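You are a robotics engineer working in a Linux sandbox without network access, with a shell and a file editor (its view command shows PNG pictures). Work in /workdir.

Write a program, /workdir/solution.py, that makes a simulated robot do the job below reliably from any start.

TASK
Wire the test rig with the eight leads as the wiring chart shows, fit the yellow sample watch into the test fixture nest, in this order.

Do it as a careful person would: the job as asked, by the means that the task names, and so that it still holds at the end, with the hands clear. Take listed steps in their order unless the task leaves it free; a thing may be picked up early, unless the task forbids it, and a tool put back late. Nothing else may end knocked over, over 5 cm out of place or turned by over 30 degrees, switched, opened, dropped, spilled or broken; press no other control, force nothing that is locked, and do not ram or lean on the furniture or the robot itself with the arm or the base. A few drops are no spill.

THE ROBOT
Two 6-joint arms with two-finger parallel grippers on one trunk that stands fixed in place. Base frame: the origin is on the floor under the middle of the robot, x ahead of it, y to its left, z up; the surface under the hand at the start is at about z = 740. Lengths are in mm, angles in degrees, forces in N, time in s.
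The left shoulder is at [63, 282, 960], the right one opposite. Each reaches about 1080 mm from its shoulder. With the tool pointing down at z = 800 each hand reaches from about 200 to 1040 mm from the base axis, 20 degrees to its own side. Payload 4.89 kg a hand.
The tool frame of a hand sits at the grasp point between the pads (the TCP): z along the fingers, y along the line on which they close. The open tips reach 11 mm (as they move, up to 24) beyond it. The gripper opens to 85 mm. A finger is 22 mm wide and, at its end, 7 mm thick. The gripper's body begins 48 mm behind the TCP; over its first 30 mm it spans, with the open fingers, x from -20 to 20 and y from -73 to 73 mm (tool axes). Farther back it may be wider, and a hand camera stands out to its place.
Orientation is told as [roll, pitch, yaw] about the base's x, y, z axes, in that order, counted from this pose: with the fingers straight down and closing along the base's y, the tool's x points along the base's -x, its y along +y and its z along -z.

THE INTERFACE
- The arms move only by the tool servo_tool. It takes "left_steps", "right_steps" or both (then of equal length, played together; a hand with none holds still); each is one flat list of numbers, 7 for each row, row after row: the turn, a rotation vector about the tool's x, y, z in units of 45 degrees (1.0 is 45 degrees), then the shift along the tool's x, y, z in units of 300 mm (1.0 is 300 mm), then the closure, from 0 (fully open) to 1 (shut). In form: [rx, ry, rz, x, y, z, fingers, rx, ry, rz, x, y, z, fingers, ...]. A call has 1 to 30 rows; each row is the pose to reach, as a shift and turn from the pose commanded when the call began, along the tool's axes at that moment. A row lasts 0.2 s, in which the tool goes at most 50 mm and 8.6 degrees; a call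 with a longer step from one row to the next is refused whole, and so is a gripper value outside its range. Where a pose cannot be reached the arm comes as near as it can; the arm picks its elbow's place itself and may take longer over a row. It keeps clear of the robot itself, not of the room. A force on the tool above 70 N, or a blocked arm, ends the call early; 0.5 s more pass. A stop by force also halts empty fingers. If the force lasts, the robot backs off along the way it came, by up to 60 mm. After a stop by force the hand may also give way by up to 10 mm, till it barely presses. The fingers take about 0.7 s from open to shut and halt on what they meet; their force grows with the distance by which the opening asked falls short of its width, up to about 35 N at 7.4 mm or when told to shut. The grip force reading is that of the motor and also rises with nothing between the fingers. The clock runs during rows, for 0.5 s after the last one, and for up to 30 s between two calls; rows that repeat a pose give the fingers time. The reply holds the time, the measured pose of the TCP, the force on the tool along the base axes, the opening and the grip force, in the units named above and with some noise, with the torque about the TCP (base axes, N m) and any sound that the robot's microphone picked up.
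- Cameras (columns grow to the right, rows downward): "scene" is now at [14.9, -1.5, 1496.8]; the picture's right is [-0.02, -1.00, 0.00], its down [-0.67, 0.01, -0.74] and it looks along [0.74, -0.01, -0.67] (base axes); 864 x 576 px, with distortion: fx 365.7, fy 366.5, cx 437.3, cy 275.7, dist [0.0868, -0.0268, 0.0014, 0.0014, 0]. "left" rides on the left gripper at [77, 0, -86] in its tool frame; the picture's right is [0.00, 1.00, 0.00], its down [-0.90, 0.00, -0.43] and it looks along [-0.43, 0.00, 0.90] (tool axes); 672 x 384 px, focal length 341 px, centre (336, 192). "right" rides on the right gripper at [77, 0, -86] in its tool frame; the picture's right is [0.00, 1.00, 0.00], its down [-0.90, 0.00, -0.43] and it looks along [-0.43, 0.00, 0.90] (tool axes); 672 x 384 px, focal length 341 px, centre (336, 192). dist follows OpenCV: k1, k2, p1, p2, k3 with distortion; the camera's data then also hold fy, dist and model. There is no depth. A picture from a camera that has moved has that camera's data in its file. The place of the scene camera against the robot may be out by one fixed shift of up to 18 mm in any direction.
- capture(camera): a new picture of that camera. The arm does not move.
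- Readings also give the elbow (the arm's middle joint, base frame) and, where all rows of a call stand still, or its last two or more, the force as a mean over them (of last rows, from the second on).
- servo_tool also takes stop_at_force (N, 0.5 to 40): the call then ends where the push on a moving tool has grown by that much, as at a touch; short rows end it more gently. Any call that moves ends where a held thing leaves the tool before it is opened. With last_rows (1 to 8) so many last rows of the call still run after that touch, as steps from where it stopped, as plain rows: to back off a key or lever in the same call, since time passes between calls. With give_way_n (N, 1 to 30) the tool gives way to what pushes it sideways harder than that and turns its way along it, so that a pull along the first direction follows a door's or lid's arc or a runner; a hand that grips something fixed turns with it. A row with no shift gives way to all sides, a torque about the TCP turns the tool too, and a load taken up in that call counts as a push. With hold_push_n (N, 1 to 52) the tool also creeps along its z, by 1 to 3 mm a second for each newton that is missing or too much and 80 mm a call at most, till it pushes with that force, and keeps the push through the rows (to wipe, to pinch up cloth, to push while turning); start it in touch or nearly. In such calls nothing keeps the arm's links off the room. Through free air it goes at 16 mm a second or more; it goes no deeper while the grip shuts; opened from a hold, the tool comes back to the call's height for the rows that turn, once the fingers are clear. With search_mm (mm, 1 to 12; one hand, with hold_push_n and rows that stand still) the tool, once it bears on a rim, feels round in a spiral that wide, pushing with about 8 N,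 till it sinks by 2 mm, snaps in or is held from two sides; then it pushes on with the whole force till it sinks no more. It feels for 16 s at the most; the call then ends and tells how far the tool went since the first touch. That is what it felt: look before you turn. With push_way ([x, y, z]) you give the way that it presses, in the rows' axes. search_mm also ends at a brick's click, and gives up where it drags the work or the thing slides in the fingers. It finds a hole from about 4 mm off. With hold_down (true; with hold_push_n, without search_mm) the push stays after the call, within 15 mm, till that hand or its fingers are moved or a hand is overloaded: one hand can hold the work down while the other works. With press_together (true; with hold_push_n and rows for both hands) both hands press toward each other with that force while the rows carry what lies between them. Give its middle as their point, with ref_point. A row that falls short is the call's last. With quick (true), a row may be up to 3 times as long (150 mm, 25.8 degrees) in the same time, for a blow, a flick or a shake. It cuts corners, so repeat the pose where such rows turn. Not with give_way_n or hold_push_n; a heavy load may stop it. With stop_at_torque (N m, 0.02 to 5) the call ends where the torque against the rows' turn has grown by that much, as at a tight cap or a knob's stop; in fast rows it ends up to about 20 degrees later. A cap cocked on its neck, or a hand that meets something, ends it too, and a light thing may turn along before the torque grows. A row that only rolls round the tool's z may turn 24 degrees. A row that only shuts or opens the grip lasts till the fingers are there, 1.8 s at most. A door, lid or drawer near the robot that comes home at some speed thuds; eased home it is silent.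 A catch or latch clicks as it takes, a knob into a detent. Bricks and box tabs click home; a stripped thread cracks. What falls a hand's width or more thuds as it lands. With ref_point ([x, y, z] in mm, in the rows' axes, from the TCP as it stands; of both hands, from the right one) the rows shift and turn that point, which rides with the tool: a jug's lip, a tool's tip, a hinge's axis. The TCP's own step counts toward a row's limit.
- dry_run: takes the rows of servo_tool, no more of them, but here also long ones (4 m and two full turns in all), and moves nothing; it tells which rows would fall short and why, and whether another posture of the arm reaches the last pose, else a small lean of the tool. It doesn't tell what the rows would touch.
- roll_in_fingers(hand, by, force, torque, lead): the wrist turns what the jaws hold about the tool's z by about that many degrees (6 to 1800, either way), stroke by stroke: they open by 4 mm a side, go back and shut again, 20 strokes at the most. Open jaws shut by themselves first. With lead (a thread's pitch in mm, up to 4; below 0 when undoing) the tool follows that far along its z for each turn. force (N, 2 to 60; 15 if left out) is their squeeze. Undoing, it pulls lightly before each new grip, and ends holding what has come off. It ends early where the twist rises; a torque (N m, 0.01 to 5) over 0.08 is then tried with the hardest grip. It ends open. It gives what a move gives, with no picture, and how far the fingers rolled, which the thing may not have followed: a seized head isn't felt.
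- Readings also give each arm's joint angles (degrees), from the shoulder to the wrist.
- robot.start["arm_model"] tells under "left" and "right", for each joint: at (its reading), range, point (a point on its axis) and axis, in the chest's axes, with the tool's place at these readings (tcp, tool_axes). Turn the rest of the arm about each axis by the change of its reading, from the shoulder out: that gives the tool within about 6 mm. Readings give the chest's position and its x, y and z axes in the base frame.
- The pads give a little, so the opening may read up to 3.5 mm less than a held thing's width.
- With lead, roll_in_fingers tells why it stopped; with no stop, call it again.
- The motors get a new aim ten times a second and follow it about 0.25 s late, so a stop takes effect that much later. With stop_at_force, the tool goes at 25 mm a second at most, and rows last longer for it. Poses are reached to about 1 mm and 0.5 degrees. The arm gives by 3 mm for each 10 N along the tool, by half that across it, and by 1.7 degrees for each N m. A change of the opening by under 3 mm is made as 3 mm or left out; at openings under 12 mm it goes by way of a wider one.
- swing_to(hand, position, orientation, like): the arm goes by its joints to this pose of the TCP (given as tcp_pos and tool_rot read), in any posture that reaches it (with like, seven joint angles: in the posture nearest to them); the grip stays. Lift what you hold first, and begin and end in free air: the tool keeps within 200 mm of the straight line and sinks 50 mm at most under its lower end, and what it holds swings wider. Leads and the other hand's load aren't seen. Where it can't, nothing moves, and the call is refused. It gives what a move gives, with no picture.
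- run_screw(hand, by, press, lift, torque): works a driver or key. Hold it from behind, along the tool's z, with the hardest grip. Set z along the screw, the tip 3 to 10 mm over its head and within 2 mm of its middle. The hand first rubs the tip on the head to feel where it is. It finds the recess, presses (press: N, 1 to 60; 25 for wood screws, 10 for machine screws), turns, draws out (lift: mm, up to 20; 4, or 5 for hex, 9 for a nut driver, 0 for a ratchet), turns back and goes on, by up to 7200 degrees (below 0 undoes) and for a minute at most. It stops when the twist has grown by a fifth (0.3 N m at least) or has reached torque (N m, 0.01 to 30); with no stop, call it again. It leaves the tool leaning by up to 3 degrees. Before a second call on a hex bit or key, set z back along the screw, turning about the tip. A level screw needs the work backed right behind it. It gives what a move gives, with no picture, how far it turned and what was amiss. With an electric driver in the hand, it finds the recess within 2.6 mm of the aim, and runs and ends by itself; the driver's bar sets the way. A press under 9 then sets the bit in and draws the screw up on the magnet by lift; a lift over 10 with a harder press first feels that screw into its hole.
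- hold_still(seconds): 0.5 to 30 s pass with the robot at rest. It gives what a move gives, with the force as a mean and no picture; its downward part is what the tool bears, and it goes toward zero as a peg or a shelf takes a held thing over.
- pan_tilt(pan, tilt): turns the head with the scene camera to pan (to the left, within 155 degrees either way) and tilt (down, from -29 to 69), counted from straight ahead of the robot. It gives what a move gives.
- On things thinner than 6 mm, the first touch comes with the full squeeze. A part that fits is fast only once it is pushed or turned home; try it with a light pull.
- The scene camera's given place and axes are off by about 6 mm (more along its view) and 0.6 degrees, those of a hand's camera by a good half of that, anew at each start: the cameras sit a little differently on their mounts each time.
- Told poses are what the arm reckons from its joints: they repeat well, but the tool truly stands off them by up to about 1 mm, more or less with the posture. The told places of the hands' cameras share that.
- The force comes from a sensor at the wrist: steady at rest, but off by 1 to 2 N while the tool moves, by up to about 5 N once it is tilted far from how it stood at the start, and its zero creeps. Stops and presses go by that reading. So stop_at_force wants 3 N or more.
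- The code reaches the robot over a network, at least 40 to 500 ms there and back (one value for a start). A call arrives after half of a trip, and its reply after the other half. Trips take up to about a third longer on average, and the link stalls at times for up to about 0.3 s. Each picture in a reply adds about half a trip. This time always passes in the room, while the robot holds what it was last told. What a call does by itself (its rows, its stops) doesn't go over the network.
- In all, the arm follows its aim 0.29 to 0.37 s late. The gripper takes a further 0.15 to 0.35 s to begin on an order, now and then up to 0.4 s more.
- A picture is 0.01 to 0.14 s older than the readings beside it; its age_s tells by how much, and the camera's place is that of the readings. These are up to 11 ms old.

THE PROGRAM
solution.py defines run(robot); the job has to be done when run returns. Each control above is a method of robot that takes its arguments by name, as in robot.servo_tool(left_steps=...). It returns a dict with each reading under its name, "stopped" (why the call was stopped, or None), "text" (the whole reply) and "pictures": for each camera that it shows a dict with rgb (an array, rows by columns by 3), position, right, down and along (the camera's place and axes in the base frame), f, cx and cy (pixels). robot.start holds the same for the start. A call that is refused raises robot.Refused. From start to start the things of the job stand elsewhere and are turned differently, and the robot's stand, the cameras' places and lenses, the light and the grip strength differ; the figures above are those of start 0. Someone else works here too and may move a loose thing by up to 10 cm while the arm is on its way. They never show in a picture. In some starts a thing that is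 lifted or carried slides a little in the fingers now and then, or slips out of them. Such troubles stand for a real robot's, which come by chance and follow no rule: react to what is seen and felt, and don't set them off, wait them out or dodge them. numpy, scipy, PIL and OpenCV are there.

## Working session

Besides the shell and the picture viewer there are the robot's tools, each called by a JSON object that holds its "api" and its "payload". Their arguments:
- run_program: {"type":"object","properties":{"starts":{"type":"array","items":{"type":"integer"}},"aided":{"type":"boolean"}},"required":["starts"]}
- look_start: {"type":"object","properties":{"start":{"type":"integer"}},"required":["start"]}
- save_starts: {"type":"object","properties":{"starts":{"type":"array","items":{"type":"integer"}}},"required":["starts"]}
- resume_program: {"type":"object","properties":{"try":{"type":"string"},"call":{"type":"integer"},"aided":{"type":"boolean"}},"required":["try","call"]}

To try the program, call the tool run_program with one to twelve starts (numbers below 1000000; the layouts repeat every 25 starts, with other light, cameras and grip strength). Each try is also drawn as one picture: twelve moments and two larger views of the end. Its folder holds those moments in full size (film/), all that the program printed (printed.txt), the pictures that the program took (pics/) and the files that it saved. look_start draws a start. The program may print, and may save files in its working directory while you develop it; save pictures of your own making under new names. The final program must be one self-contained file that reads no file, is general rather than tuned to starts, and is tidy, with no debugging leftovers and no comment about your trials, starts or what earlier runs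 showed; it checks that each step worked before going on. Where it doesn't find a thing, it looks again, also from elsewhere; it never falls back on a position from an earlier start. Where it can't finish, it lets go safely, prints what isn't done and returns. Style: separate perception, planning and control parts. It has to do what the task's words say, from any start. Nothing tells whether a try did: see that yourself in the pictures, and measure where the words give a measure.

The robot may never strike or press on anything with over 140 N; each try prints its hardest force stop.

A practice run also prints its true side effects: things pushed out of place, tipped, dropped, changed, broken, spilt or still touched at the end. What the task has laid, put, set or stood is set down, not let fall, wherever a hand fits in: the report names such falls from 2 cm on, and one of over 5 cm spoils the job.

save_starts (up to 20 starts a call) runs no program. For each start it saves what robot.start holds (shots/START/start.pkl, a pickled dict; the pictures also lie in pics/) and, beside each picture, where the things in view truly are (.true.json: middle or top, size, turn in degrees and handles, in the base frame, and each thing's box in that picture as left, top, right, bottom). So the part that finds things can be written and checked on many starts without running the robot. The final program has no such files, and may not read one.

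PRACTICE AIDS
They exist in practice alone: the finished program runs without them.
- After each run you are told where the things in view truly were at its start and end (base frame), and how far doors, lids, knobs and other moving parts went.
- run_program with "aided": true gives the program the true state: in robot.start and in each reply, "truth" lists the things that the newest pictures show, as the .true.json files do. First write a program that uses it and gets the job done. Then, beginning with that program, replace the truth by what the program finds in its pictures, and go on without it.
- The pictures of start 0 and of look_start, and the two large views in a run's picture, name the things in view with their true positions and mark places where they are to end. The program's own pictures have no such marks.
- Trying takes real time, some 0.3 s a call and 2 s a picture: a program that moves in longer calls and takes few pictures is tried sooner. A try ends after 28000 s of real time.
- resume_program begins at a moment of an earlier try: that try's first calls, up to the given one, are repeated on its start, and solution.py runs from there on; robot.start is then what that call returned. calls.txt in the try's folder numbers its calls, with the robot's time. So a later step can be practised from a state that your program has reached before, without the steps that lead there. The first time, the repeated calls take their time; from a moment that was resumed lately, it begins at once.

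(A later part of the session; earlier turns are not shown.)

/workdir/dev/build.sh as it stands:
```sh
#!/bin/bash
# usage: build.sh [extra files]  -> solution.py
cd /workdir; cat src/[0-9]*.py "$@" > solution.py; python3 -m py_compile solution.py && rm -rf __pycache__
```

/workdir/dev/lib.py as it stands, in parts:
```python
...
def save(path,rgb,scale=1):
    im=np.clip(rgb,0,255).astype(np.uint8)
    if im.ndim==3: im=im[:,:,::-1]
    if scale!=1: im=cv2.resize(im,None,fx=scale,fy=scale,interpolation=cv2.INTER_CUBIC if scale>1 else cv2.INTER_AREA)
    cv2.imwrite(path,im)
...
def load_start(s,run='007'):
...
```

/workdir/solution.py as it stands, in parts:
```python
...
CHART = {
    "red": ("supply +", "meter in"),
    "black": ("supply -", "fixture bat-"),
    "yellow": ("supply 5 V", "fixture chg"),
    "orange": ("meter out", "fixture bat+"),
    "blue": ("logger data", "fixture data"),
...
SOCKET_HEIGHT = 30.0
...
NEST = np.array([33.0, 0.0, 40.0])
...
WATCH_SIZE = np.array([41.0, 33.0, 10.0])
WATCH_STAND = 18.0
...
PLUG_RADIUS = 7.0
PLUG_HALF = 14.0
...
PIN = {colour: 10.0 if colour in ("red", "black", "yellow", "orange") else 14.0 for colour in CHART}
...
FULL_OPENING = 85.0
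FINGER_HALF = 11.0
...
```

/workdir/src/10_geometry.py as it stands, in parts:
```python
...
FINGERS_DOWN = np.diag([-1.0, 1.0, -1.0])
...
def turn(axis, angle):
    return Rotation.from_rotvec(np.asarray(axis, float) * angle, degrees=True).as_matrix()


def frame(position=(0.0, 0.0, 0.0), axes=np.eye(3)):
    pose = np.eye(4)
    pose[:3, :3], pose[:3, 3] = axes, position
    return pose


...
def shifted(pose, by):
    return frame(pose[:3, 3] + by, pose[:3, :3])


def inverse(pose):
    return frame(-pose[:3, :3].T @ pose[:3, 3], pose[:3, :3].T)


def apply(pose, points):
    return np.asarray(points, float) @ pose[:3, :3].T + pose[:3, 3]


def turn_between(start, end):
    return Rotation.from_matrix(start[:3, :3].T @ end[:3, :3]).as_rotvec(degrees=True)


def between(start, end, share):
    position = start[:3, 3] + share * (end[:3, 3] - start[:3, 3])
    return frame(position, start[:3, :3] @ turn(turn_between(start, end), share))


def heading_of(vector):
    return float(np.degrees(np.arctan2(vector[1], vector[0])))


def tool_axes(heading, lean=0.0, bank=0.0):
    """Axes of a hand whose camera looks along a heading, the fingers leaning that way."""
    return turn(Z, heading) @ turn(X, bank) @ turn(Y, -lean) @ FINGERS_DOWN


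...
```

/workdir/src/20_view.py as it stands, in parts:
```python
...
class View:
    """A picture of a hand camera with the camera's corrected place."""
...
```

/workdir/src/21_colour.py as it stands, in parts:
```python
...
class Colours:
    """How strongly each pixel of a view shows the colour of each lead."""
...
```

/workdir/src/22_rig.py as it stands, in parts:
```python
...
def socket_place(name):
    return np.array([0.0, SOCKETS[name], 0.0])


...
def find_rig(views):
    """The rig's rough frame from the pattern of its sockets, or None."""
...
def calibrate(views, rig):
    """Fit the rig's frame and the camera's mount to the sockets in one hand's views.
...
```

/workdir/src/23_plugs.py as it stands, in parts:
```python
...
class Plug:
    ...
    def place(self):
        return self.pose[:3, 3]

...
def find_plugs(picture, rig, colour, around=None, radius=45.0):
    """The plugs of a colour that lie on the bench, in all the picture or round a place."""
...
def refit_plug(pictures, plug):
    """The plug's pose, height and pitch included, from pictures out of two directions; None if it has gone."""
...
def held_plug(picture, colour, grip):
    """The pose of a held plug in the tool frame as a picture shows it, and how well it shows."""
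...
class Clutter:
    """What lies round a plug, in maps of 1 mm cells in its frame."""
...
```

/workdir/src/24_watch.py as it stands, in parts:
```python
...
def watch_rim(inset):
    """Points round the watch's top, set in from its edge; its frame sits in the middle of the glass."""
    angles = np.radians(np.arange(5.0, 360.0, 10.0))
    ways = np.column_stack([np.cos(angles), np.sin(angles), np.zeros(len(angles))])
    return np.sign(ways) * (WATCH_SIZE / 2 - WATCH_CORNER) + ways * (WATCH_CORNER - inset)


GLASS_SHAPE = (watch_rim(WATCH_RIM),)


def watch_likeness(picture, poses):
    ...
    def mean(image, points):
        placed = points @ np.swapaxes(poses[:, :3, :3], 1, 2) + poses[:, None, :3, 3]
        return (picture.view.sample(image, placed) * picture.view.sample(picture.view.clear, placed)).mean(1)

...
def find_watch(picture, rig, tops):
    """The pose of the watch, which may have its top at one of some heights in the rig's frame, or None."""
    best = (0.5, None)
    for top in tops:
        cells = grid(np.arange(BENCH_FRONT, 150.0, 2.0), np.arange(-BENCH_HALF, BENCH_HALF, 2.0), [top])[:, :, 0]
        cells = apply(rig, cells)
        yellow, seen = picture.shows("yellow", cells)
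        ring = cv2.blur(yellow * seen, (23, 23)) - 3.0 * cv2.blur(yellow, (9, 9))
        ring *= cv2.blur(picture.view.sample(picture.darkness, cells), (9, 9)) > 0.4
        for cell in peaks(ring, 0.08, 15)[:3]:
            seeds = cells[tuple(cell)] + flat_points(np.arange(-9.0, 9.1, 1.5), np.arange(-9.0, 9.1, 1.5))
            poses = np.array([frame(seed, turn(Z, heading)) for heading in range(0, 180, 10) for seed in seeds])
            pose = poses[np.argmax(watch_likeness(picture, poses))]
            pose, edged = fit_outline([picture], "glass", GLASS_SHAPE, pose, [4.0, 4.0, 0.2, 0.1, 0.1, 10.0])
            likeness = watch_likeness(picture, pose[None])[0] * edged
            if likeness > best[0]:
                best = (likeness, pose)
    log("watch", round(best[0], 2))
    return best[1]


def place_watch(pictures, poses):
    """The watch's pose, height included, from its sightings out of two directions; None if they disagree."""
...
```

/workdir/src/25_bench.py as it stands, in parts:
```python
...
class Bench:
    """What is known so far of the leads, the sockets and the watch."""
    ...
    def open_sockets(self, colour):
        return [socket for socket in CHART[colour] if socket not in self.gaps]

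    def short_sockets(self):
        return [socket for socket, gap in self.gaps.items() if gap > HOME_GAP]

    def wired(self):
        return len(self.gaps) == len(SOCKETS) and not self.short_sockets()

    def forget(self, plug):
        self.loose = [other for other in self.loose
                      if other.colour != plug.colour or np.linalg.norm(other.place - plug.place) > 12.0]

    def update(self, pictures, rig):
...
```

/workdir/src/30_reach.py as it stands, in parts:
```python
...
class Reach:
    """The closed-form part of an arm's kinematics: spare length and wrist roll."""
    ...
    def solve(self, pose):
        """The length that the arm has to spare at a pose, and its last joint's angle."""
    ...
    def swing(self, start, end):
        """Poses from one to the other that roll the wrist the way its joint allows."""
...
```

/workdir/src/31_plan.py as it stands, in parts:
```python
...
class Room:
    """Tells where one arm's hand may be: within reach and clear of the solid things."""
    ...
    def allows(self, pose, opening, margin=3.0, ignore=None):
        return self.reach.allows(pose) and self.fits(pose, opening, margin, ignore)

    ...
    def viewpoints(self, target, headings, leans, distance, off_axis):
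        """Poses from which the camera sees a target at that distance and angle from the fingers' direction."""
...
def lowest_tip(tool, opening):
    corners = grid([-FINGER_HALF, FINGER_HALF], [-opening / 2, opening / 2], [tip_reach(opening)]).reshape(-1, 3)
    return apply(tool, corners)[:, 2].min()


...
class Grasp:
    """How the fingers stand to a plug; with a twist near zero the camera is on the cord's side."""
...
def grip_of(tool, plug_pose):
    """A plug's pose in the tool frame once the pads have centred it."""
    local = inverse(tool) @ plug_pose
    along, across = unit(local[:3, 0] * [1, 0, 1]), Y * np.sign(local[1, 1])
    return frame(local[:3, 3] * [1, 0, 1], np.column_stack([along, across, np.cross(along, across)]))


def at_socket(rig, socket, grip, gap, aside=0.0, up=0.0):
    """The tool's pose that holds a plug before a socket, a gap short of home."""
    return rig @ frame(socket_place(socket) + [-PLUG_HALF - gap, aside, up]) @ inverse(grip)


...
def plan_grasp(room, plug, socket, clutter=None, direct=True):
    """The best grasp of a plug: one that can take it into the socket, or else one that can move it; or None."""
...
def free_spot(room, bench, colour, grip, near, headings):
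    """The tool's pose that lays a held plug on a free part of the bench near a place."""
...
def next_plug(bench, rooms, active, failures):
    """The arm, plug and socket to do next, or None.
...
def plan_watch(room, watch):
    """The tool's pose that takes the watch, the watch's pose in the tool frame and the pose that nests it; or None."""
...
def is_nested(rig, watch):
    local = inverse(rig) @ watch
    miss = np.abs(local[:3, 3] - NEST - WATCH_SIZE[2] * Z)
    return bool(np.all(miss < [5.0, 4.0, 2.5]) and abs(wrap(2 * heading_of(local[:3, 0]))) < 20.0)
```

```bash
cd /workdir; cat > src/40_arm.py <<'E'


# ---------------------------------------------------------------------------
# Control: one arm
# ---------------------------------------------------------------------------

class Trouble(Exception):
    """A step did not work; the job looks again and decides anew."""


class Arm:
    """One arm with its hand and camera. It keeps track of the pose last commanded."""

    ROWS = 30
    SAFE_HEIGHT = 875.0

    def __init__(self, robot, side):
        self.robot, self.side = robot, side
        self.outward = 1.0 if side == "left" else -1.0
        self.reach = Reach(robot.start["arm_model"][side], np.array(robot.start["chest position"]))
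        self.mount = np.eye(4)
        self.heard = ""
        self.read(robot.start)
        self.aim, self.idle = self.pose, self.force
        self.asked = min(self.opening, FULL_OPENING)

    def read(self, reply):
        axes = Rotation.from_euler("xyz", reply[self.side + "_tool_rot"], degrees=True).as_matrix()
        self.pose = frame(reply[self.side + "_tcp_pos"], axes @ FINGERS_DOWN)
        self.force = np.array(reply[self.side + "_wrist_force"], float)
        self.opening = float(reply[self.side + "_width"])

    @property
    def load(self):
        return self.force - self.idle

    def holds(self):
        return self.opening > self.asked + 1.5

    def look(self):
        picture = self.robot.capture(camera=self.side)["pictures"][self.side]
        log("  pic", self.side[0], self.pose[:3, 3], round(self.opening, 1))
        return View(picture, self.mount, self.pose, self.opening)

    def rows(self, poses):
        numbers = []
        for pose in poses:
            shift = (inverse(self.aim) @ pose)[:3, 3]
            numbers += [*turn_between(self.aim, pose) / 45, *shift / 300, 1 - self.asked / FULL_OPENING]
        return [float(number) for number in numbers]

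    def steps(self, way, step):
        poses, last = [], self.aim
        for pose in way:
            count = max(np.linalg.norm((pose - last)[:3, 3]) / step, np.linalg.norm(turn_between(last, pose)) / 8.3, 1)
            count = int(np.ceil(count - 1e-6))
            poses += [between(last, pose, (index + 1) / count) for index in range(count)]
            last = pose
        return poses

    def move(self, *way, opening=None, step=45.0, pause=0, guard=None, loaded=False):
        """Go through some poses; tell whether the hand was stopped on the way.

        With a guard the hand stops at that force. A loaded hand is expected to lag behind its aim.
        """
        if opening is not None:
            self.asked = float(np.clip(opening, 0.0, FULL_OPENING))
        poses = self.steps(way or [self.aim], step)
        poses += poses[-1:] * pause
        least = min(1.0, self.reach.solve(self.aim)[0])
        if any(self.reach.solve(pose)[0] < least for pose in poses):
            raise Trouble(f"the {self.side} arm cannot reach that far")
        options = {"stop_at_force": guard} if guard else {}
        self.heard = ""
        while poses:
            count = min(len(poses), self.ROWS)
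            while max(np.linalg.norm(turn_between(self.aim, pose)) for pose in poses[:count]) > 172:
                count -= 1
            part, poses = poses[:count], poses[count:]
            reply = self.robot.servo_tool(**{self.side + "_steps": self.rows(part)}, **options)
            self.read(reply)
            self.heard += "".join(line for line in reply["text"].splitlines() if line.startswith("heard"))
            if self.heard: log("  ", self.heard)
            if reply["stopped"]:
                log("  STOP", reply["stopped"][:90], self.pose[:3, 3], self.load)
                self.aim = self.pose
                return True
            self.aim = part[-1]
        if not loaded:
            if np.linalg.norm((self.pose - self.aim)[:3, 3]) > 2: log("  astray", (self.pose - self.aim)[:3, 3], self.load)
            self.aim, self.idle = self.pose, self.force
        return False

    def settle(self, goal, **options):
        """Go to a pose nearby and take out what the arm falls short of it."""
        for _ in range(3):
            if self.move(goal, pause=1, **options):
                raise Trouble(f"the {self.side} hand met something")
            if np.linalg.norm((self.pose - goal)[:3, 3]) < 0.55:
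                break

    def travel(self, *goals, **options):
        """Go through some poses in free air."""
        way = []
        for goal in goals:
            way += self.reach.swing(way[-1] if way else self.aim, goal)
        if self.move(*way, **options):
            raise Trouble(f"the {self.side} hand was stopped on its way")

    def raised(self, pose):
        """A pose above the given one that is clear of everything on the bench."""
        pose = shifted(pose, max(self.SAFE_HEIGHT - pose[2, 3], 0.0) * Z)
        while self.reach.solve(pose)[0] < 4.0:
            pose = shifted(pose, -5.0 * X)
        return pose

    def cross_to(self, goal, opening):
        """Go to a pose by a way above everything on the bench."""
        self.travel(self.raised(self.aim), self.raised(goal), goal, opening=opening, pause=1)

    def touch_down(self, goal, guard=6.0):
        """Sink slowly to a pose; tell whether something bore the hand up, and rest just above it if so."""
        stopped = self.move(goal, step=2.0, guard=guard, loaded=True)
        touched = stopped or self.load[2] > 1.8
        contact = self.pose
        if touched:
            self.move(shifted(contact, 1.2 * Z))
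        return contact, touched
E
cat > src/50_work.py <<'E'


# ---------------------------------------------------------------------------
# Control: handling plugs and the watch
# ---------------------------------------------------------------------------

class Worker:
    """A calibrated arm and the things that it can do on the bench."""

    CALIBRATION = (  # place in the rig's frame, heading, lean and bank of the left hand
        (-100, 280, 70, 0, 35, 0), (-110, 160, 90, -40, 50, -20), (-60, 130, 110, -30, 50, 25),
        (-80, 140, 70, -60, 0, 25), (-80, 160, 60, 0, 0, -25), (-80, 120, 90, 60, 0, 0), (-110, 120, 90, 50, 50, 0),
    )
    POKES = ((0.0, 0.0), (0.0, 1.8), (0.0, -1.8), (1.6, 0.0), (-1.6, 0.0), (0.0, 3.6), (0.0, -3.6))

    def __init__(self, arm, rig, bench):
        self.arm, self.bench = arm, bench
        views = []
        for x, y, z, heading, lean, bank in self.CALIBRATION:
            arm.move(rig @ frame([x, y * arm.outward, z], tool_axes(heading * arm.outward, lean, bank * arm.outward)),
                     opening=FULL_OPENING)
            views.append(arm.look())
        fitted = calibrate(views, rig)
        if fitted is None:
            raise Trouble(f"the {arm.side} camera could not be matched to the sockets")
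        self.rig, arm.mount = fitted
        self.room = Room(arm.reach, self.rig, bench)
        self.held = None
        np.save(arm.side + "_cal.npy", np.array(fitted))  # log

    def picture(self):
        return Colours(self.arm.look(), self.rig)

    def survey(self, places, ahead=-188.0):
        """Pictures of the bench and the rig's front from some places along the rig."""
        pictures = []
        for y in sorted(places, key=lambda y: abs(y - apply(inverse(self.rig), self.arm.aim[:3, 3])[1]))[::1]:
            pose = self.rig @ frame([ahead, y, 165.0], tool_axes(0.0))
            if self.arm.reach.allows(pose):
                self.arm.cross_to(pose, FULL_OPENING)
                pictures.append(self.picture())
        return pictures

    def rise(self, opening):
        """Open the fingers, draw them off along their length and go up."""
        self.arm.move(opening=opening)
        self.held = None
        clear = self.arm.aim @ frame(-32.0 * Z)
        self.arm.move(clear, self.arm.raised(clear), step=25.0)

    # Plugs

    def examine(self, plug, socket):
        """Look at a plug from right above; return it as now seen, with the picture."""
        grasp = plan_grasp(self.room, plug, socket)
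        first = plug.heading + (grasp.twist if grasp else 0.0)
        for _ in range(2):
            poses = self.room.viewpoints(plug.place, (first, first + 12, first - 12, first + 180, 0.0), (0.0, 12.0, 25.0),
                                         165.0, 11.0)
            pose = next(poses, None)
            if pose is None:
                raise Trouble(f"there is no view of the {plug.colour} plug")
            self.arm.cross_to(pose, LOOK_OPENING)
            picture = self.picture()
            found = find_plugs(picture, self.rig, plug.colour, plug.place, 30.0)
            if not found:
                break
            seen = min(found, key=lambda other: np.linalg.norm(other.place - plug.place))
            log(" seen", seen.place, round(seen.heading), round(seen.likeness, 2), "moved", seen.place - plug.place)
            if np.linalg.norm(seen.place - plug.place) < 15.0:
                return seen, picture
            plug = seen
        raise Trouble(f"the {plug.colour} plug is not where it was")

    def take(self, plug, grasp, first_picture):
        """Grip and lift a plug."""
        arm = self.arm
        hover = shifted(grasp.tool(plug.pose), 40.0 * Z)
        arm.travel(shifted(hover, max(arm.aim[2, 3] - hover[2, 3], 0.0) * Z), hover, opening=grasp.opening, pause=1)
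        fitted = refit_plug([first_picture, self.picture()], plug)
        if fitted is None:
            raise Trouble(f"the {plug.colour} plug has moved")
        bench_height = self.room.bench_height(fitted.place)
        height = fitted.place[2] - PLUG_RADIUS - bench_height
        flat = height < 1.8 and abs(fitted.pose[2, 0]) < 0.07
        log(" fit", fitted.place - plug.place, "height", round(height, 1), "pitch", round(np.degrees(fitted.pose[2, 0]), 1), round(fitted.likeness, 2))
        pose = frame(fitted.place - height * Z, turn(Z, fitted.heading)) if flat else fitted.pose
        tool = grasp.tool(pose)
        if not arm.reach.allows(tool, 3.0):
            raise Trouble(f"the {plug.colour} plug lies out of reach")
        arm.settle(shifted(tool, 18.0 * Z))
        contact, touched = arm.touch_down(shifted(tool, -2.4 * Z * (flat and not grasp.shallow)))
        tips = lowest_tip(contact, grasp.opening) - bench_height
        log(" down", touched, "tips", round(tips, 1), arm.pose[:3, 3] - tool[:3, 3])
        if touched and tips > height + 5.5:
            raise Trouble(f"the fingers came down on something beside the {plug.colour} plug")
        if flat and touched and tips < 1.6:
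            pose = shifted(pose, tips * Z)
        arm.move(opening=0.0)
        log(" width", arm.opening, arm.load)
        if abs(arm.opening - 2 * PLUG_RADIUS) > 1.2:
            raise Trouble(f"the fingers did not close on the {plug.colour} plug")
        self.held = Plug(plug.colour, grip_of(arm.pose, pose), 1.0)
        self.carry(shifted(arm.aim, LIFT * Z))

    def carry(self, *goals):
        """Move with a plug in hand, gently, since its cord may be caught."""
        self.arm.travel(*goals, guard=9.0)
        if not self.arm.holds():
            raise Trouble(f"the {self.held.colour} plug slipped out of the fingers")

    def bring(self, socket):
        """Turn the held plug to the rig where its cord has slack, and bring it before a socket."""
        arm, goal = self.arm, at_socket(self.rig, socket, self.held.pose, 68.0, up=30.0)
        start = shifted(arm.aim, min(goal[0, 3] - arm.aim[0, 3], 0.0) * X)
        turned = goal
        for other in set(CHART[self.held.colour]) & set(self.bench.gaps):
            way = (goal - start)[:3, 3]
            share = (apply(self.rig, socket_place(other) - 60.0 * X) - start[:3, 3]) @ way / max(way @ way, 1.0)
            turned = frame(start[:3, 3] + np.clip(share + 0.15, 0.0, 1.0) * way, goal[:3, :3])
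        self.carry(start, turned, goal)

    def check_grip(self):
        """Measure how the plug sits in the fingers."""
        pose, edged = held_plug(self.picture(), self.held.colour, self.held.pose)
        slip = (inverse(self.held.pose) @ pose)[:3, 3]
        log(" held", self.held.pose[:3, 3], "slip", slip, turn_between(self.held.pose, pose), round(edged, 2))
        if edged > 0.45:
            self.held.pose = self.held.pose @ frame([slip[0], 0.0, 0.0])

    def gap_at(self, socket):
        return -apply(inverse(self.rig) @ self.arm.pose, self.held.place)[0] - PLUG_HALF

    def insert(self, socket):
        """Feel the pin into its socket and push till it snaps home; return the gap that is left."""
        arm, pin = self.arm, PIN[self.held.colour]

        def pose(gap, offset=(0.0, 0.0)):
            return at_socket(self.rig, socket, self.held.pose, gap, *offset)

        self.carry(pose(pin + 14.0, (0.0, 14.0)), pose(pin + 12.0))
        self.picture()  # log
        for offset in self.POKES:
            arm.settle(pose(pin + 3.5, offset), step=6.0)
            arm.move(pose(pin - 6.5, offset), step=2.5, pause=1, loaded=True)
            depth = pin - self.gap_at(socket)
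            log(" poke", offset, "depth", round(depth, 1), "load", arm.load, "off", (arm.pose - arm.aim)[1:3, 3])
            if depth > 1.6:
                break
            arm.move(pose(pin + 3.5, offset), step=6.0)
        else:
            raise Trouble(f"the {self.held.colour} plug found no way into {socket}")
        for beyond in (5.0, 8.0, 11.0):
            arm.move(pose(-beyond, offset), step=2.5, pause=1, loaded=True)
            log(" push", beyond, "gap", round(self.gap_at(socket), 1), "load", arm.load, "off", (arm.pose - arm.aim)[1:3, 3])
            snapped = "snap" in arm.heard
            if snapped:
                break
        gap = 0.0 if snapped else max(self.gap_at(socket), 2 * HOME_GAP)
        arm.move(arm.pose, step=4.0)
        self.rise(24.0)
        return gap

    def press_home(self, socket, gap):
        """Push a plug that stands out of its socket by its shoulder; return the gap that is left."""
        arm = self.arm
        for lean in (6.0, 12.0, 20.0):
            tool = Grasp(0.0, lean, -PLUG_HALF - FINGER_HALF - 1.0).tool(np.eye(4))
            grip = inverse(shifted(tool, 2.0 * Z))
            if arm.reach.allows(at_socket(self.rig, socket, grip, -16.0)):
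                break
        start = at_socket(self.rig, socket, grip, gap + 5.0)
        arm.cross_to(shifted(start, 25.0 * Z), 22.0)
        if arm.touch_down(start)[1]:
            raise Trouble(f"the fingers find no room behind the plug in {socket}")
        arm.move(opening=9.0)
        for beyond in (6.0, 10.0, 14.0):
            arm.move(at_socket(self.rig, socket, grip, -beyond), step=2.5, pause=1, loaded=True)
            gap = -apply(inverse(self.rig) @ arm.pose @ grip, np.zeros(3))[0] - PLUG_HALF
            log(" shoulder", beyond, "gap", round(gap, 1), arm.load)
            if "snap" in arm.heard:
                gap = 0.0
                break
        arm.move(at_socket(self.rig, socket, grip, gap + 4.0), step=6.0)
        self.rise(22.0)
        return gap

    def lay_down(self):
        """Lay the held plug on a free part of the bench, if it can be with its pin to the rig."""
        arm, now = self.arm, self.arm.aim @ self.held.pose
        near, heading = now[:3, 3], heading_of(now[:3, 0])
        tool = free_spot(self.room, self.bench, self.held.colour, self.held.pose, near, (0.0, heading, 90.0, -90.0))
        if tool is None:
            tool = shifted(arm.aim, [min(self.rig[0, 3] - 110.0 - near[0], 0.0), 0.0,
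                                     self.room.bench_height(near) + PLUG_RADIUS - near[2]])
        log(" lay", tool[:3, 3])
        back = shifted(arm.aim, [min(self.rig[0, 3] - 80.0 - near[0], 0.0), 0.0, tool[2, 3] + LIFT - arm.aim[2, 3]])
        try:
            self.carry(back, shifted(tool, LIFT * Z), shifted(tool, 18.0 * Z))
        except Trouble:
            tool = frame([*arm.aim[:2, 3], tool[2, 3]], arm.aim[:3, :3])
        arm.touch_down(shifted(tool, -1.0 * Z), 4.0)
        self.rise(26.0)

    def plug_in(self, plug, socket, direct):
        """Take a plug into its socket, or lay it where that can be done; return the gap, or None."""
        plug, picture = self.examine(plug, socket)
        grasp = plan_grasp(self.room, plug, socket, Clutter(picture, plug), direct)
        log(" grasp", grasp)
        if grasp is None:
            raise Trouble(f"there is no grasp of the {plug.colour} plug")
        self.take(plug, grasp, picture)
        if not grasp.direct:
            self.lay_down()
            return None
        self.bring(socket)
        self.check_grip()
        return self.insert(socket)

    def let_go(self):
        """Get the hand empty and up after a step that failed."""
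        if self.held is not None and self.held.colour in CHART and self.arm.holds():
            self.lay_down()
        elif self.arm.aim[2, 3] < self.arm.SAFE_HEIGHT - 1.0:
            self.rise(max(self.arm.opening + 8.0, 22.0))
        self.held = None

    # The watch

    def watch_in_view(self, picture):
        return find_watch(picture, self.rig, WATCH_TOPS)

    def examine_watch(self, watch):
        """Look at the watch from two directions; return its pose, or None where it has gone."""
        pictures, sightings = [], []
        for leans in ((0.0, 10.0, 20.0, 30.0), (30.0, 40.0, 50.0)):
            headings = (0.0, -25.0, 25.0) if not pictures else (40.0, 25.0, -40.0, 0.0)
            pose = next(self.room.viewpoints(watch[:3, 3], headings, leans, 175.0, 12.0), None)
            if pose is None:
                return None
            self.arm.cross_to(pose, LOOK_OPENING)
            pictures.append(self.picture())
            sightings.append(self.watch_in_view(pictures[-1]))
            if sightings[-1] is None:
                return None
            watch = sightings[0]
        watch = place_watch(pictures, sightings)
        log(" watch at", None if watch is None else (apply(inverse(self.rig), watch[:3, 3]), round(heading_of(watch[:3, 0]))))
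        return watch

    def nest_watch(self, watch):
        """Take the watch and set it down in the nest."""
        arm, plan = self.arm, plan_watch(self.room, watch)
        if plan is None:
            raise Trouble("the watch cannot be taken where it lies")
        tool, grip, nested = plan
        arm.cross_to(shifted(tool, 35.0 * Z), WATCH_OPENING)
        arm.settle(shifted(tool, 15.0 * Z))
        contact, touched = arm.touch_down(tool, 4.0)
        log(" watch down", touched, (contact - tool)[:3, 3])
        if contact[2, 3] > tool[2, 3] + 3.0:
            raise Trouble("the fingers came down on something beside the watch")
        arm.move(opening=WATCH_SIZE[1] - 5.0, pause=3)
        log(" watch width", arm.opening)
        if not arm.holds():
            raise Trouble("the fingers did not close on the watch")
        nested = nested @ grip @ inverse(watch) @ arm.pose if False else nested
        over = shifted(nested, 22.0 * Z)
        before = shifted(over, -110.0 * X)
        start = frame([min(tool[0, 3], before[0, 3]), tool[1, 3], tool[2, 3] + 30.0], tool[:3, :3])
        arm.travel(shifted(tool, 30.0 * Z), start, frame([*start[:2, 3], over[2, 3]], over[:3, :3]), before, step=25.0)
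        self.picture()  # log
        arm.travel(over, step=20.0)
        if not arm.holds():
            raise Trouble("the watch slipped out of the fingers")
        arm.settle(shifted(nested, 9.0 * Z))
        contact, touched = arm.touch_down(shifted(nested, -3.0 * Z), 5.0)
        log(" watch set", touched, (contact - nested)[:3, 3])
        self.rise(WATCH_OPENING)
E
cat > src/60_job.py <<'E'


# ---------------------------------------------------------------------------
# The job
# ---------------------------------------------------------------------------

class Job:
    STEPS = 60
    VIEWS = {"left": (0.0, 130.0, 260.0, 390.0, 520.0), "right": (0.0, -130.0, -260.0, -390.0)}

    def __init__(self, robot):
        self.robot = robot
        self.arms = {side: Arm(robot, side) for side in ("left", "right")}
        self.bench = Bench()
        self.workers = {}
        self.active = None
        self.failures = Counter()
        self.nested = False

    def park(self, side):
        arm = self.arms[side]
        arm.cross_to(frame([520.0, arm.outward * 430.0, 1000.0], tool_axes(0.0)), FULL_OPENING)

    def use(self, side):
        """Give the bench to one arm."""
        if self.active != side:
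            self.park("left" if side == "right" else "right")
            self.active = side
        return self.workers.get(side)

    def prepare(self):
        views = [View(self.robot.start["pictures"][side], np.eye(4), arm.pose, arm.opening)
                 for side, arm in self.arms.items()]
        rig = find_rig(views)
        if rig is None:
            raise Trouble("the rig was not found")
        for side in ("right", "left"):
            self.use(side)
            self.workers[side] = Worker(self.arms[side], rig, self.bench)
            self.survey(side)

    def survey(self, side, around=None):
        """Look over an arm's half of the bench, or only round some places."""
        worker = self.use(side)
        places = self.VIEWS[side]
        if around is not None:
            ys = [apply(inverse(worker.rig), place)[1] for place in around]
            places = [y for y in {*self.VIEWS["left"], *self.VIEWS["right"]} if min(ys) - 110.0 < y < max(ys) + 110.0]
        pictures = worker.survey(sorted(places))
        if side == "left" and (around is None or self.bench.watch is None):
            sightings = [worker.watch_in_view(picture) for picture in pictures[::-1]]
            self.bench.watch = next((pose for pose in sightings if pose is not None), None)
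        self.bench.update(pictures, worker.rig)
        log("survey", side, " ".join(f"{p.colour[:3]}({p.place[0]:.0f},{p.place[1]:.0f},{p.heading:.0f})" for p in self.bench.loose),
            "gaps", {k: round(v, 1) for k, v in self.bench.gaps.items() if v > 1}, len(self.bench.gaps), "hidden", self.bench.hidden)

    def survey_all(self):
        for side in sorted(self.arms, key=lambda side: side != self.active):
            self.survey(side)

    def nearest_side(self, socket):
        return "left" if apply(self.workers["left"].rig, socket_place(socket))[1] > 0 else "right"

    def step(self):
        """Do the next thing that the wiring needs; tell whether there was one."""
        bench = self.bench
        short = [socket for socket in bench.short_sockets() if self.failures[socket] < 3]
        if short:
            socket = short[0]
            self.failures[socket] += 1
            log("PRESS", socket)
            bench.gaps[socket] = self.use(self.nearest_side(socket)).press_home(socket, bench.gaps[socket])
            if bench.gaps[socket] <= HOME_GAP:
                bench.tried_home.add(socket)
            return True
        choice = next_plug(bench, {side: worker.room for side, worker in self.workers.items()}, self.active, self.failures)
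        if choice is None:
            return False
        side, plug, socket = choice
        log("PLUG", plug.colour, plug.place, round(plug.heading), "->", socket, side)
        worker = self.use(side)
        around = [other.place for other in bench.loose if other.colour == plug.colour]
        around.append(apply(worker.rig, socket_place(socket)))
        bench.forget(plug)
        try:
            gap = worker.plug_in(plug, socket, direct=True)
        except Trouble as trouble:
            log("TROUBLE", trouble)
            print("trouble:", trouble)  # log
            self.failures[plug.colour] += 1
            worker.let_go()
            gap = None
        if gap is not None:
            bench.gaps[socket] = gap
            if gap == 0.0:
                bench.tried_home.add(socket)
        if gap is None or not bench.open_sockets(plug.colour):
            self.survey(side, around)
        return True

    def wire(self):
        checked = False
        for _ in range(self.STEPS):
            try:
                if self.step():
                    checked = False
                    continue
            except Trouble as trouble:
                log("TROUBLE", trouble)
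                self.workers[self.active].let_go()
                continue
            if checked:
                break
            self.survey_all()
            checked = True

    def fit_watch(self):
        worker = self.use("left")
        for _ in range(6):
            watch = None if self.bench.watch is None else worker.examine_watch(self.bench.watch)
            if watch is None:
                self.survey("left")
                continue
            self.bench.watch = watch
            self.nested = is_nested(worker.rig, watch)
            if self.nested:
                return
            try:
                worker.nest_watch(watch)
                self.bench.watch = worker.rig @ frame(NEST + WATCH_SIZE[2] * Z)
            except Trouble as trouble:
                log("TROUBLE", trouble)
                worker.let_go()

    def finish(self):
        if self.active in self.workers:
            self.workers[self.active].let_go()
        if self.active:
            self.park(self.active)

    def undone(self):
        things = [f"the {colour} lead is not home in {socket}" for socket, colour in LEAD_OF.items()
                  if self.bench.gaps.get(socket, np.inf) > HOME_GAP]
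        return things + ["the watch is not in its nest"] * (not self.nested)


def run(robot):
    job = Job(robot)
    try:
        job.prepare()
        job.wire()
        if job.bench.wired():
            job.fit_watch()
    except (Trouble, robot.Refused) as trouble:
        print("Stopped:", trouble)
    try:
        job.finish()
    except (Trouble, robot.Refused) as trouble:
        print("The hand could not be put away:", trouble)
    undone = job.undone()
    print("Not done: " + "; ".join(undone) if undone else "All eight leads are wired and the watch is in its nest.")
E
python3 - <<'E'
p='/workdir/src/50_work.py'; s=open(p).read()
s=s.replace("        nested = nested @ grip @ inverse(watch) @ arm.pose if False else nested\n","")
s=s.replace("""        for y in sorted(places, key=lambda y: abs(y - apply(inverse(self.rig), self.arm.aim[:3, 3])[1]))[::1]:
""","""        leftmost_first = apply(inverse(self.rig), self.arm.aim[:3, 3])[1] > np.mean(places)
        for y in sorted(places, reverse=bool(leftmost_first)):
""")
open(p,'w').write(s)
p='/workdir/src/24_watch.py'; s=open(p).read()
s=s.replace("GLASS_SHAPE = (watch_rim(WATCH_RIM),)\n","GLASS_SHAPE = (watch_rim(WATCH_RIM),)\nWATCH_TOPS = WATCH_SIZE[2] + np.array([WATCH_STAND - SOCKET_HEIGHT, NEST[2], -SOCKET_HEIGHT])\n")
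s=s.replace("            if likeness > best[0]:","            if likeness > best[0] + (0.0 if best[1] is None else 0.2):")
open(p,'w').write(s)
E
./dev/build.sh; cat > dev/t7.py <<'E'
exec(open('/workdir/dev/lib.py').read())
S=pickle.load(open('/workdir/shots/0/start.pkl','rb'))
for s in (1,3,11):
    D=load_start(s); b=Bench(); rooms={}
    for side in ('right','left'):
        rig=D[side]['rig']; rooms[side]=Room(Reach(S['arm_model'][side],np.array(S['chest position'])),rig,b)
        P=[Colours(v,rig) for v in D[side]['over']]
        if side=='left': b.watch=find_watch(P[2],rig,WATCH_TOPS)
        b.update(P,rig)
    print(s,len(b.loose),b.hidden,b.gaps)
    if b.watch is not None: pl=plan_watch(rooms['left'],b.watch); print(pl and (pl[0][:3,2],pl[2][:3,3]))
    act='left'; t0=time.time()
    while True:
        c=next_plug(b,rooms,act,Counter())
        if c is None: break
        act,p,so=c; g=plan_grasp(rooms[act],p,so); b.forget(p); b.gaps[so]=0
        print(' ',act[0],p.colour,p.place[:2].round(),round(p.heading),so,g.twist,g.lean,g.along,g.direct,end=';')
    print(round(time.time()-t0))
E
python3 dev/t7.py
```

```text
1 16 set() {}
(array([ 0.2, -0. , -1. ]), array([932. ,  85.2, 836.6]))
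  l yellow [786. 368.] -178 fixture chg -4.0 4.0 -3.0 True;  l yellow [788. 324.] -178 supply 5 V 8.0 4.0 -3.0 True;  l white [761. -65.] 178 fixture clk 0.0 4.0 -3.0 True;  r white [764. -21.] 178 logger clk 0.0 4.0 -3.0 True;  r green [ 734. -306.] 144 tester out 0.0 4.0 -3.0 True;  r green [ 708. -341.] 144 fixture mic 0.0 8.0 -3.0 True;  r blue [ 718. -127.] -173 logger data -4.0 4.0 -3.0 True;  r blue [ 724. -171.] -173 fixture data -8.0 16.0 -3.0 True;  r purple [669. -49.] -176 tester in 0.0 4.0 -3.0 True;  r purple [672. -93.] -176 fixture spk 0.0 4.0 -3.0 True;  l black [745. 169.] -169 fixture bat- 0.0 4.0 -3.0 True;  l black [753. 126.] -170 supply - 0.0 4.0 -3.0 True;  l orange [742. 224.] -162 meter out 0.0 4.0 -3.0 True;  l orange [728. 266.] -163 fixture bat+ 0.0 4.0 -3.0 True;  l red [676. 341.] 155 meter in 0.0 4.0 -3.0 True;  l red [658. 301.] 155 supply + 0.0 4.0 -3.0 True;4
3 16 {'fixture data'} {}
  l red [781. 211.] -156 meter in 0.0 4.0 -3.0 True;  l red [798. 171.] -156 supply + 0.0 0.0 -3.0 False;  l black [783. -19.] -161 fixture bat- 0.0 4.0 -3.0 True;  l black [798. -61.] -161 supply - 0.0 4.0 -3.0 True;  l orange [748.  42.] -146 meter out 0.0 4.0 -3.0 True;  l orange [724.  78.] -146 fixture bat+ 0.0 4.0 -3.0 True;  l yellow [697. 262.] -172 supply 5 V 0.0 4.0 -3.0 True;  l yellow [691. 305.] -172 fixture chg 4.0 8.0 -3.0 True;  r purple [ 752. -200.] 152 tester in 0.0 4.0 -3.0 True;  r purple [ 731. -239.] 152 fixture spk 0.0 4.0 -3.0 True;  r green [ 703. -418.] 147 tester out 0.0 4.0 -3.0 True;  r green [ 679. -455.] 147 fixture mic 0.0 4.0 -3.0 True;  r blue [ 697. -299.] 149 logger data 0.0 4.0 -3.0 True;  r blue [ 676. -337.] 149 fixture data 0.0 4.0 -3.0 True;  r white [ 675. -104.] -175 fixture clk 0.0 4.0 -3.0 True;  r white [671. -60.]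 -175 logger clk 0.0 4.0 -3.0 True;4
11 16 set() {}
(array([ 0.3,  0.2, -0.9]), array([929.1, -15.8, 837.8]))
  l red [811. 186.] -171 supply + 0.0 4.0 -3.0 True;  l red [804. 229.] -170 meter in -4.0 4.0 -3.0 True;  l black [811. -21.] 174 fixture bat- 0.0 4.0 -3.0 True;  l black [806. -65.] 174 supply - 0.0 4.0 -3.0 True;  l yellow [751. 373.] -149 supply 5 V 0.0 4.0 -3.0 True;  l yellow [728. 410.] -149 fixture chg 0.0 4.0 -3.0 True;  l white [679. -83.] -155 fixture clk 0.0 12.0 -3.0 True;  r white [661. -43.] -155 logger clk 4.0 4.0 -3.0 True;  r blue [ 725. -260.] -163 fixture data 0.0 4.0 -3.0 True;  r blue [ 712. -218.] -163 logger data 0.0 4.0 -3.0 True;  r green [ 700. -365.] 177 tester out 4.0 4.0 -3.0 True;  r green [ 698. -409.] 178 fixture mic 0.0 4.0 -3.0 True;  r purple [ 673. -180.] -178 fixture spk 0.0 4.0 -3.0 True;  r purple [ 672. -137.] -178 tester in 0.0 4.0 -3.0 True;  l orange [661. 121.] -169 meter out 0.0 4.0 -3.0 True;  l orange [652. 164.] -169 fixture bat+ 0.0 4.0 -3.0 True;5
```

{"api": "run_program", "payload": {"starts": [25]}}

```text
start 25: the program ran to its end; ended at 946 s after 481 calls; force stops 0; side effects: none; picture: runs/008_start25/film.png
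truly, at the start (base frame, mm): red lead middle [840.0, 303.0, 744.0]; red plug middle [753.0, 372.0, 747.0], turned -97.0 degrees; red plug middle [748.0, 329.0, 747.0], turned -97.0 degrees; black lead middle [763.0, 65.0, 743.0]; black plug middle [657.0, 88.0, 747.0], turned -91.0 degrees; black plug middle [656.0, 44.0, 747.0], turned -91.0 degrees; yellow lead middle [778.0, 366.0, 743.0]; yellow plug middle [675.0, 370.0, 747.0], turned -92.0 degrees; yellow plug middle [674.0, 326.0, 747.0], turned -92.0 degrees; orange lead middle [868.0, 170.0, 743.0]; orange plug middle [795.0, 175.0, 747.0], turned -86.0 degrees; orange plug middle [797.0, 131.0, 747.0], turned -86.0 degrees; blue lead middle [788.0, -214.0, 743.0]; blue plug middle [687.0, -169.0, 747.0], turned -103.0 degrees; blue plug middle [677.0, -212.0, 747.0], turned -103.0 degrees; white lead middle [797.0, -19.0, 743.0]
truly, at the end (base frame, mm): red lead middle [858.0, 320.0, 753.0]; red plug middle [886.0, 271.0, 770.0], turned 90.0 degrees; red plug middle [886.0, 422.0, 771.0], turned 104.0 degrees; black lead middle [833.0, 255.0, 769.0]; black plug middle [885.0, 120.0, 770.0], turned 87.0 degrees; black plug middle [885.0, 380.0, 770.0], turned 90.0 degrees; yellow lead middle [839.0, 207.0, 770.0]; yellow plug middle [885.0, 78.0, 769.0], turned 87.0 degrees; yellow plug middle [886.0, 338.0, 770.0], turned 91.0 degrees; orange lead middle [853.0, 227.0, 775.0]; orange plug middle [886.0, 161.0, 770.0], turned -90.0 degrees; orange plug middle [886.0, 229.0, 770.0], turned 91.0 degrees; blue lead middle [836.0, -105.0, 766.0]; blue plug middle [888.0, -159.0, 770.0], turned 90.0 degrees; blue plug middle [888.0, 34.0, 770.0], turned 91.0 degrees; white lead middle [840.0, -96.0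, 756.0]
trouble: the purple plug is not where it was
Not done: the purple lead is not home in tester in; the watch is not in its nest
```

```bash
cd /workdir && ls && ls runs/008_start25 && wc -l src/*.py && find runs/008_start25 -name 'log.txt'
```

```text
dev
pics
runs
shots
solution.py
src
start0
tmp
calls.txt
film
film.png
left_cal.npy
log.txt
pics
printed.txt
right_cal.npy
solution.py
   75 src/00_head.py
    8 src/05_debug.py
   84 src/10_geometry.py
   66 src/20_view.py
  166 src/21_colour.py
   92 src/22_rig.py
  166 src/23_plugs.py
   60 src/24_watch.py
   71 src/25_bench.py
   52 src/30_reach.py
  219 src/31_plan.py
  128 src/40_arm.py
  279 src/50_work.py
  161 src/60_job.py
 1627 total
runs/008_start25/log.txt
```

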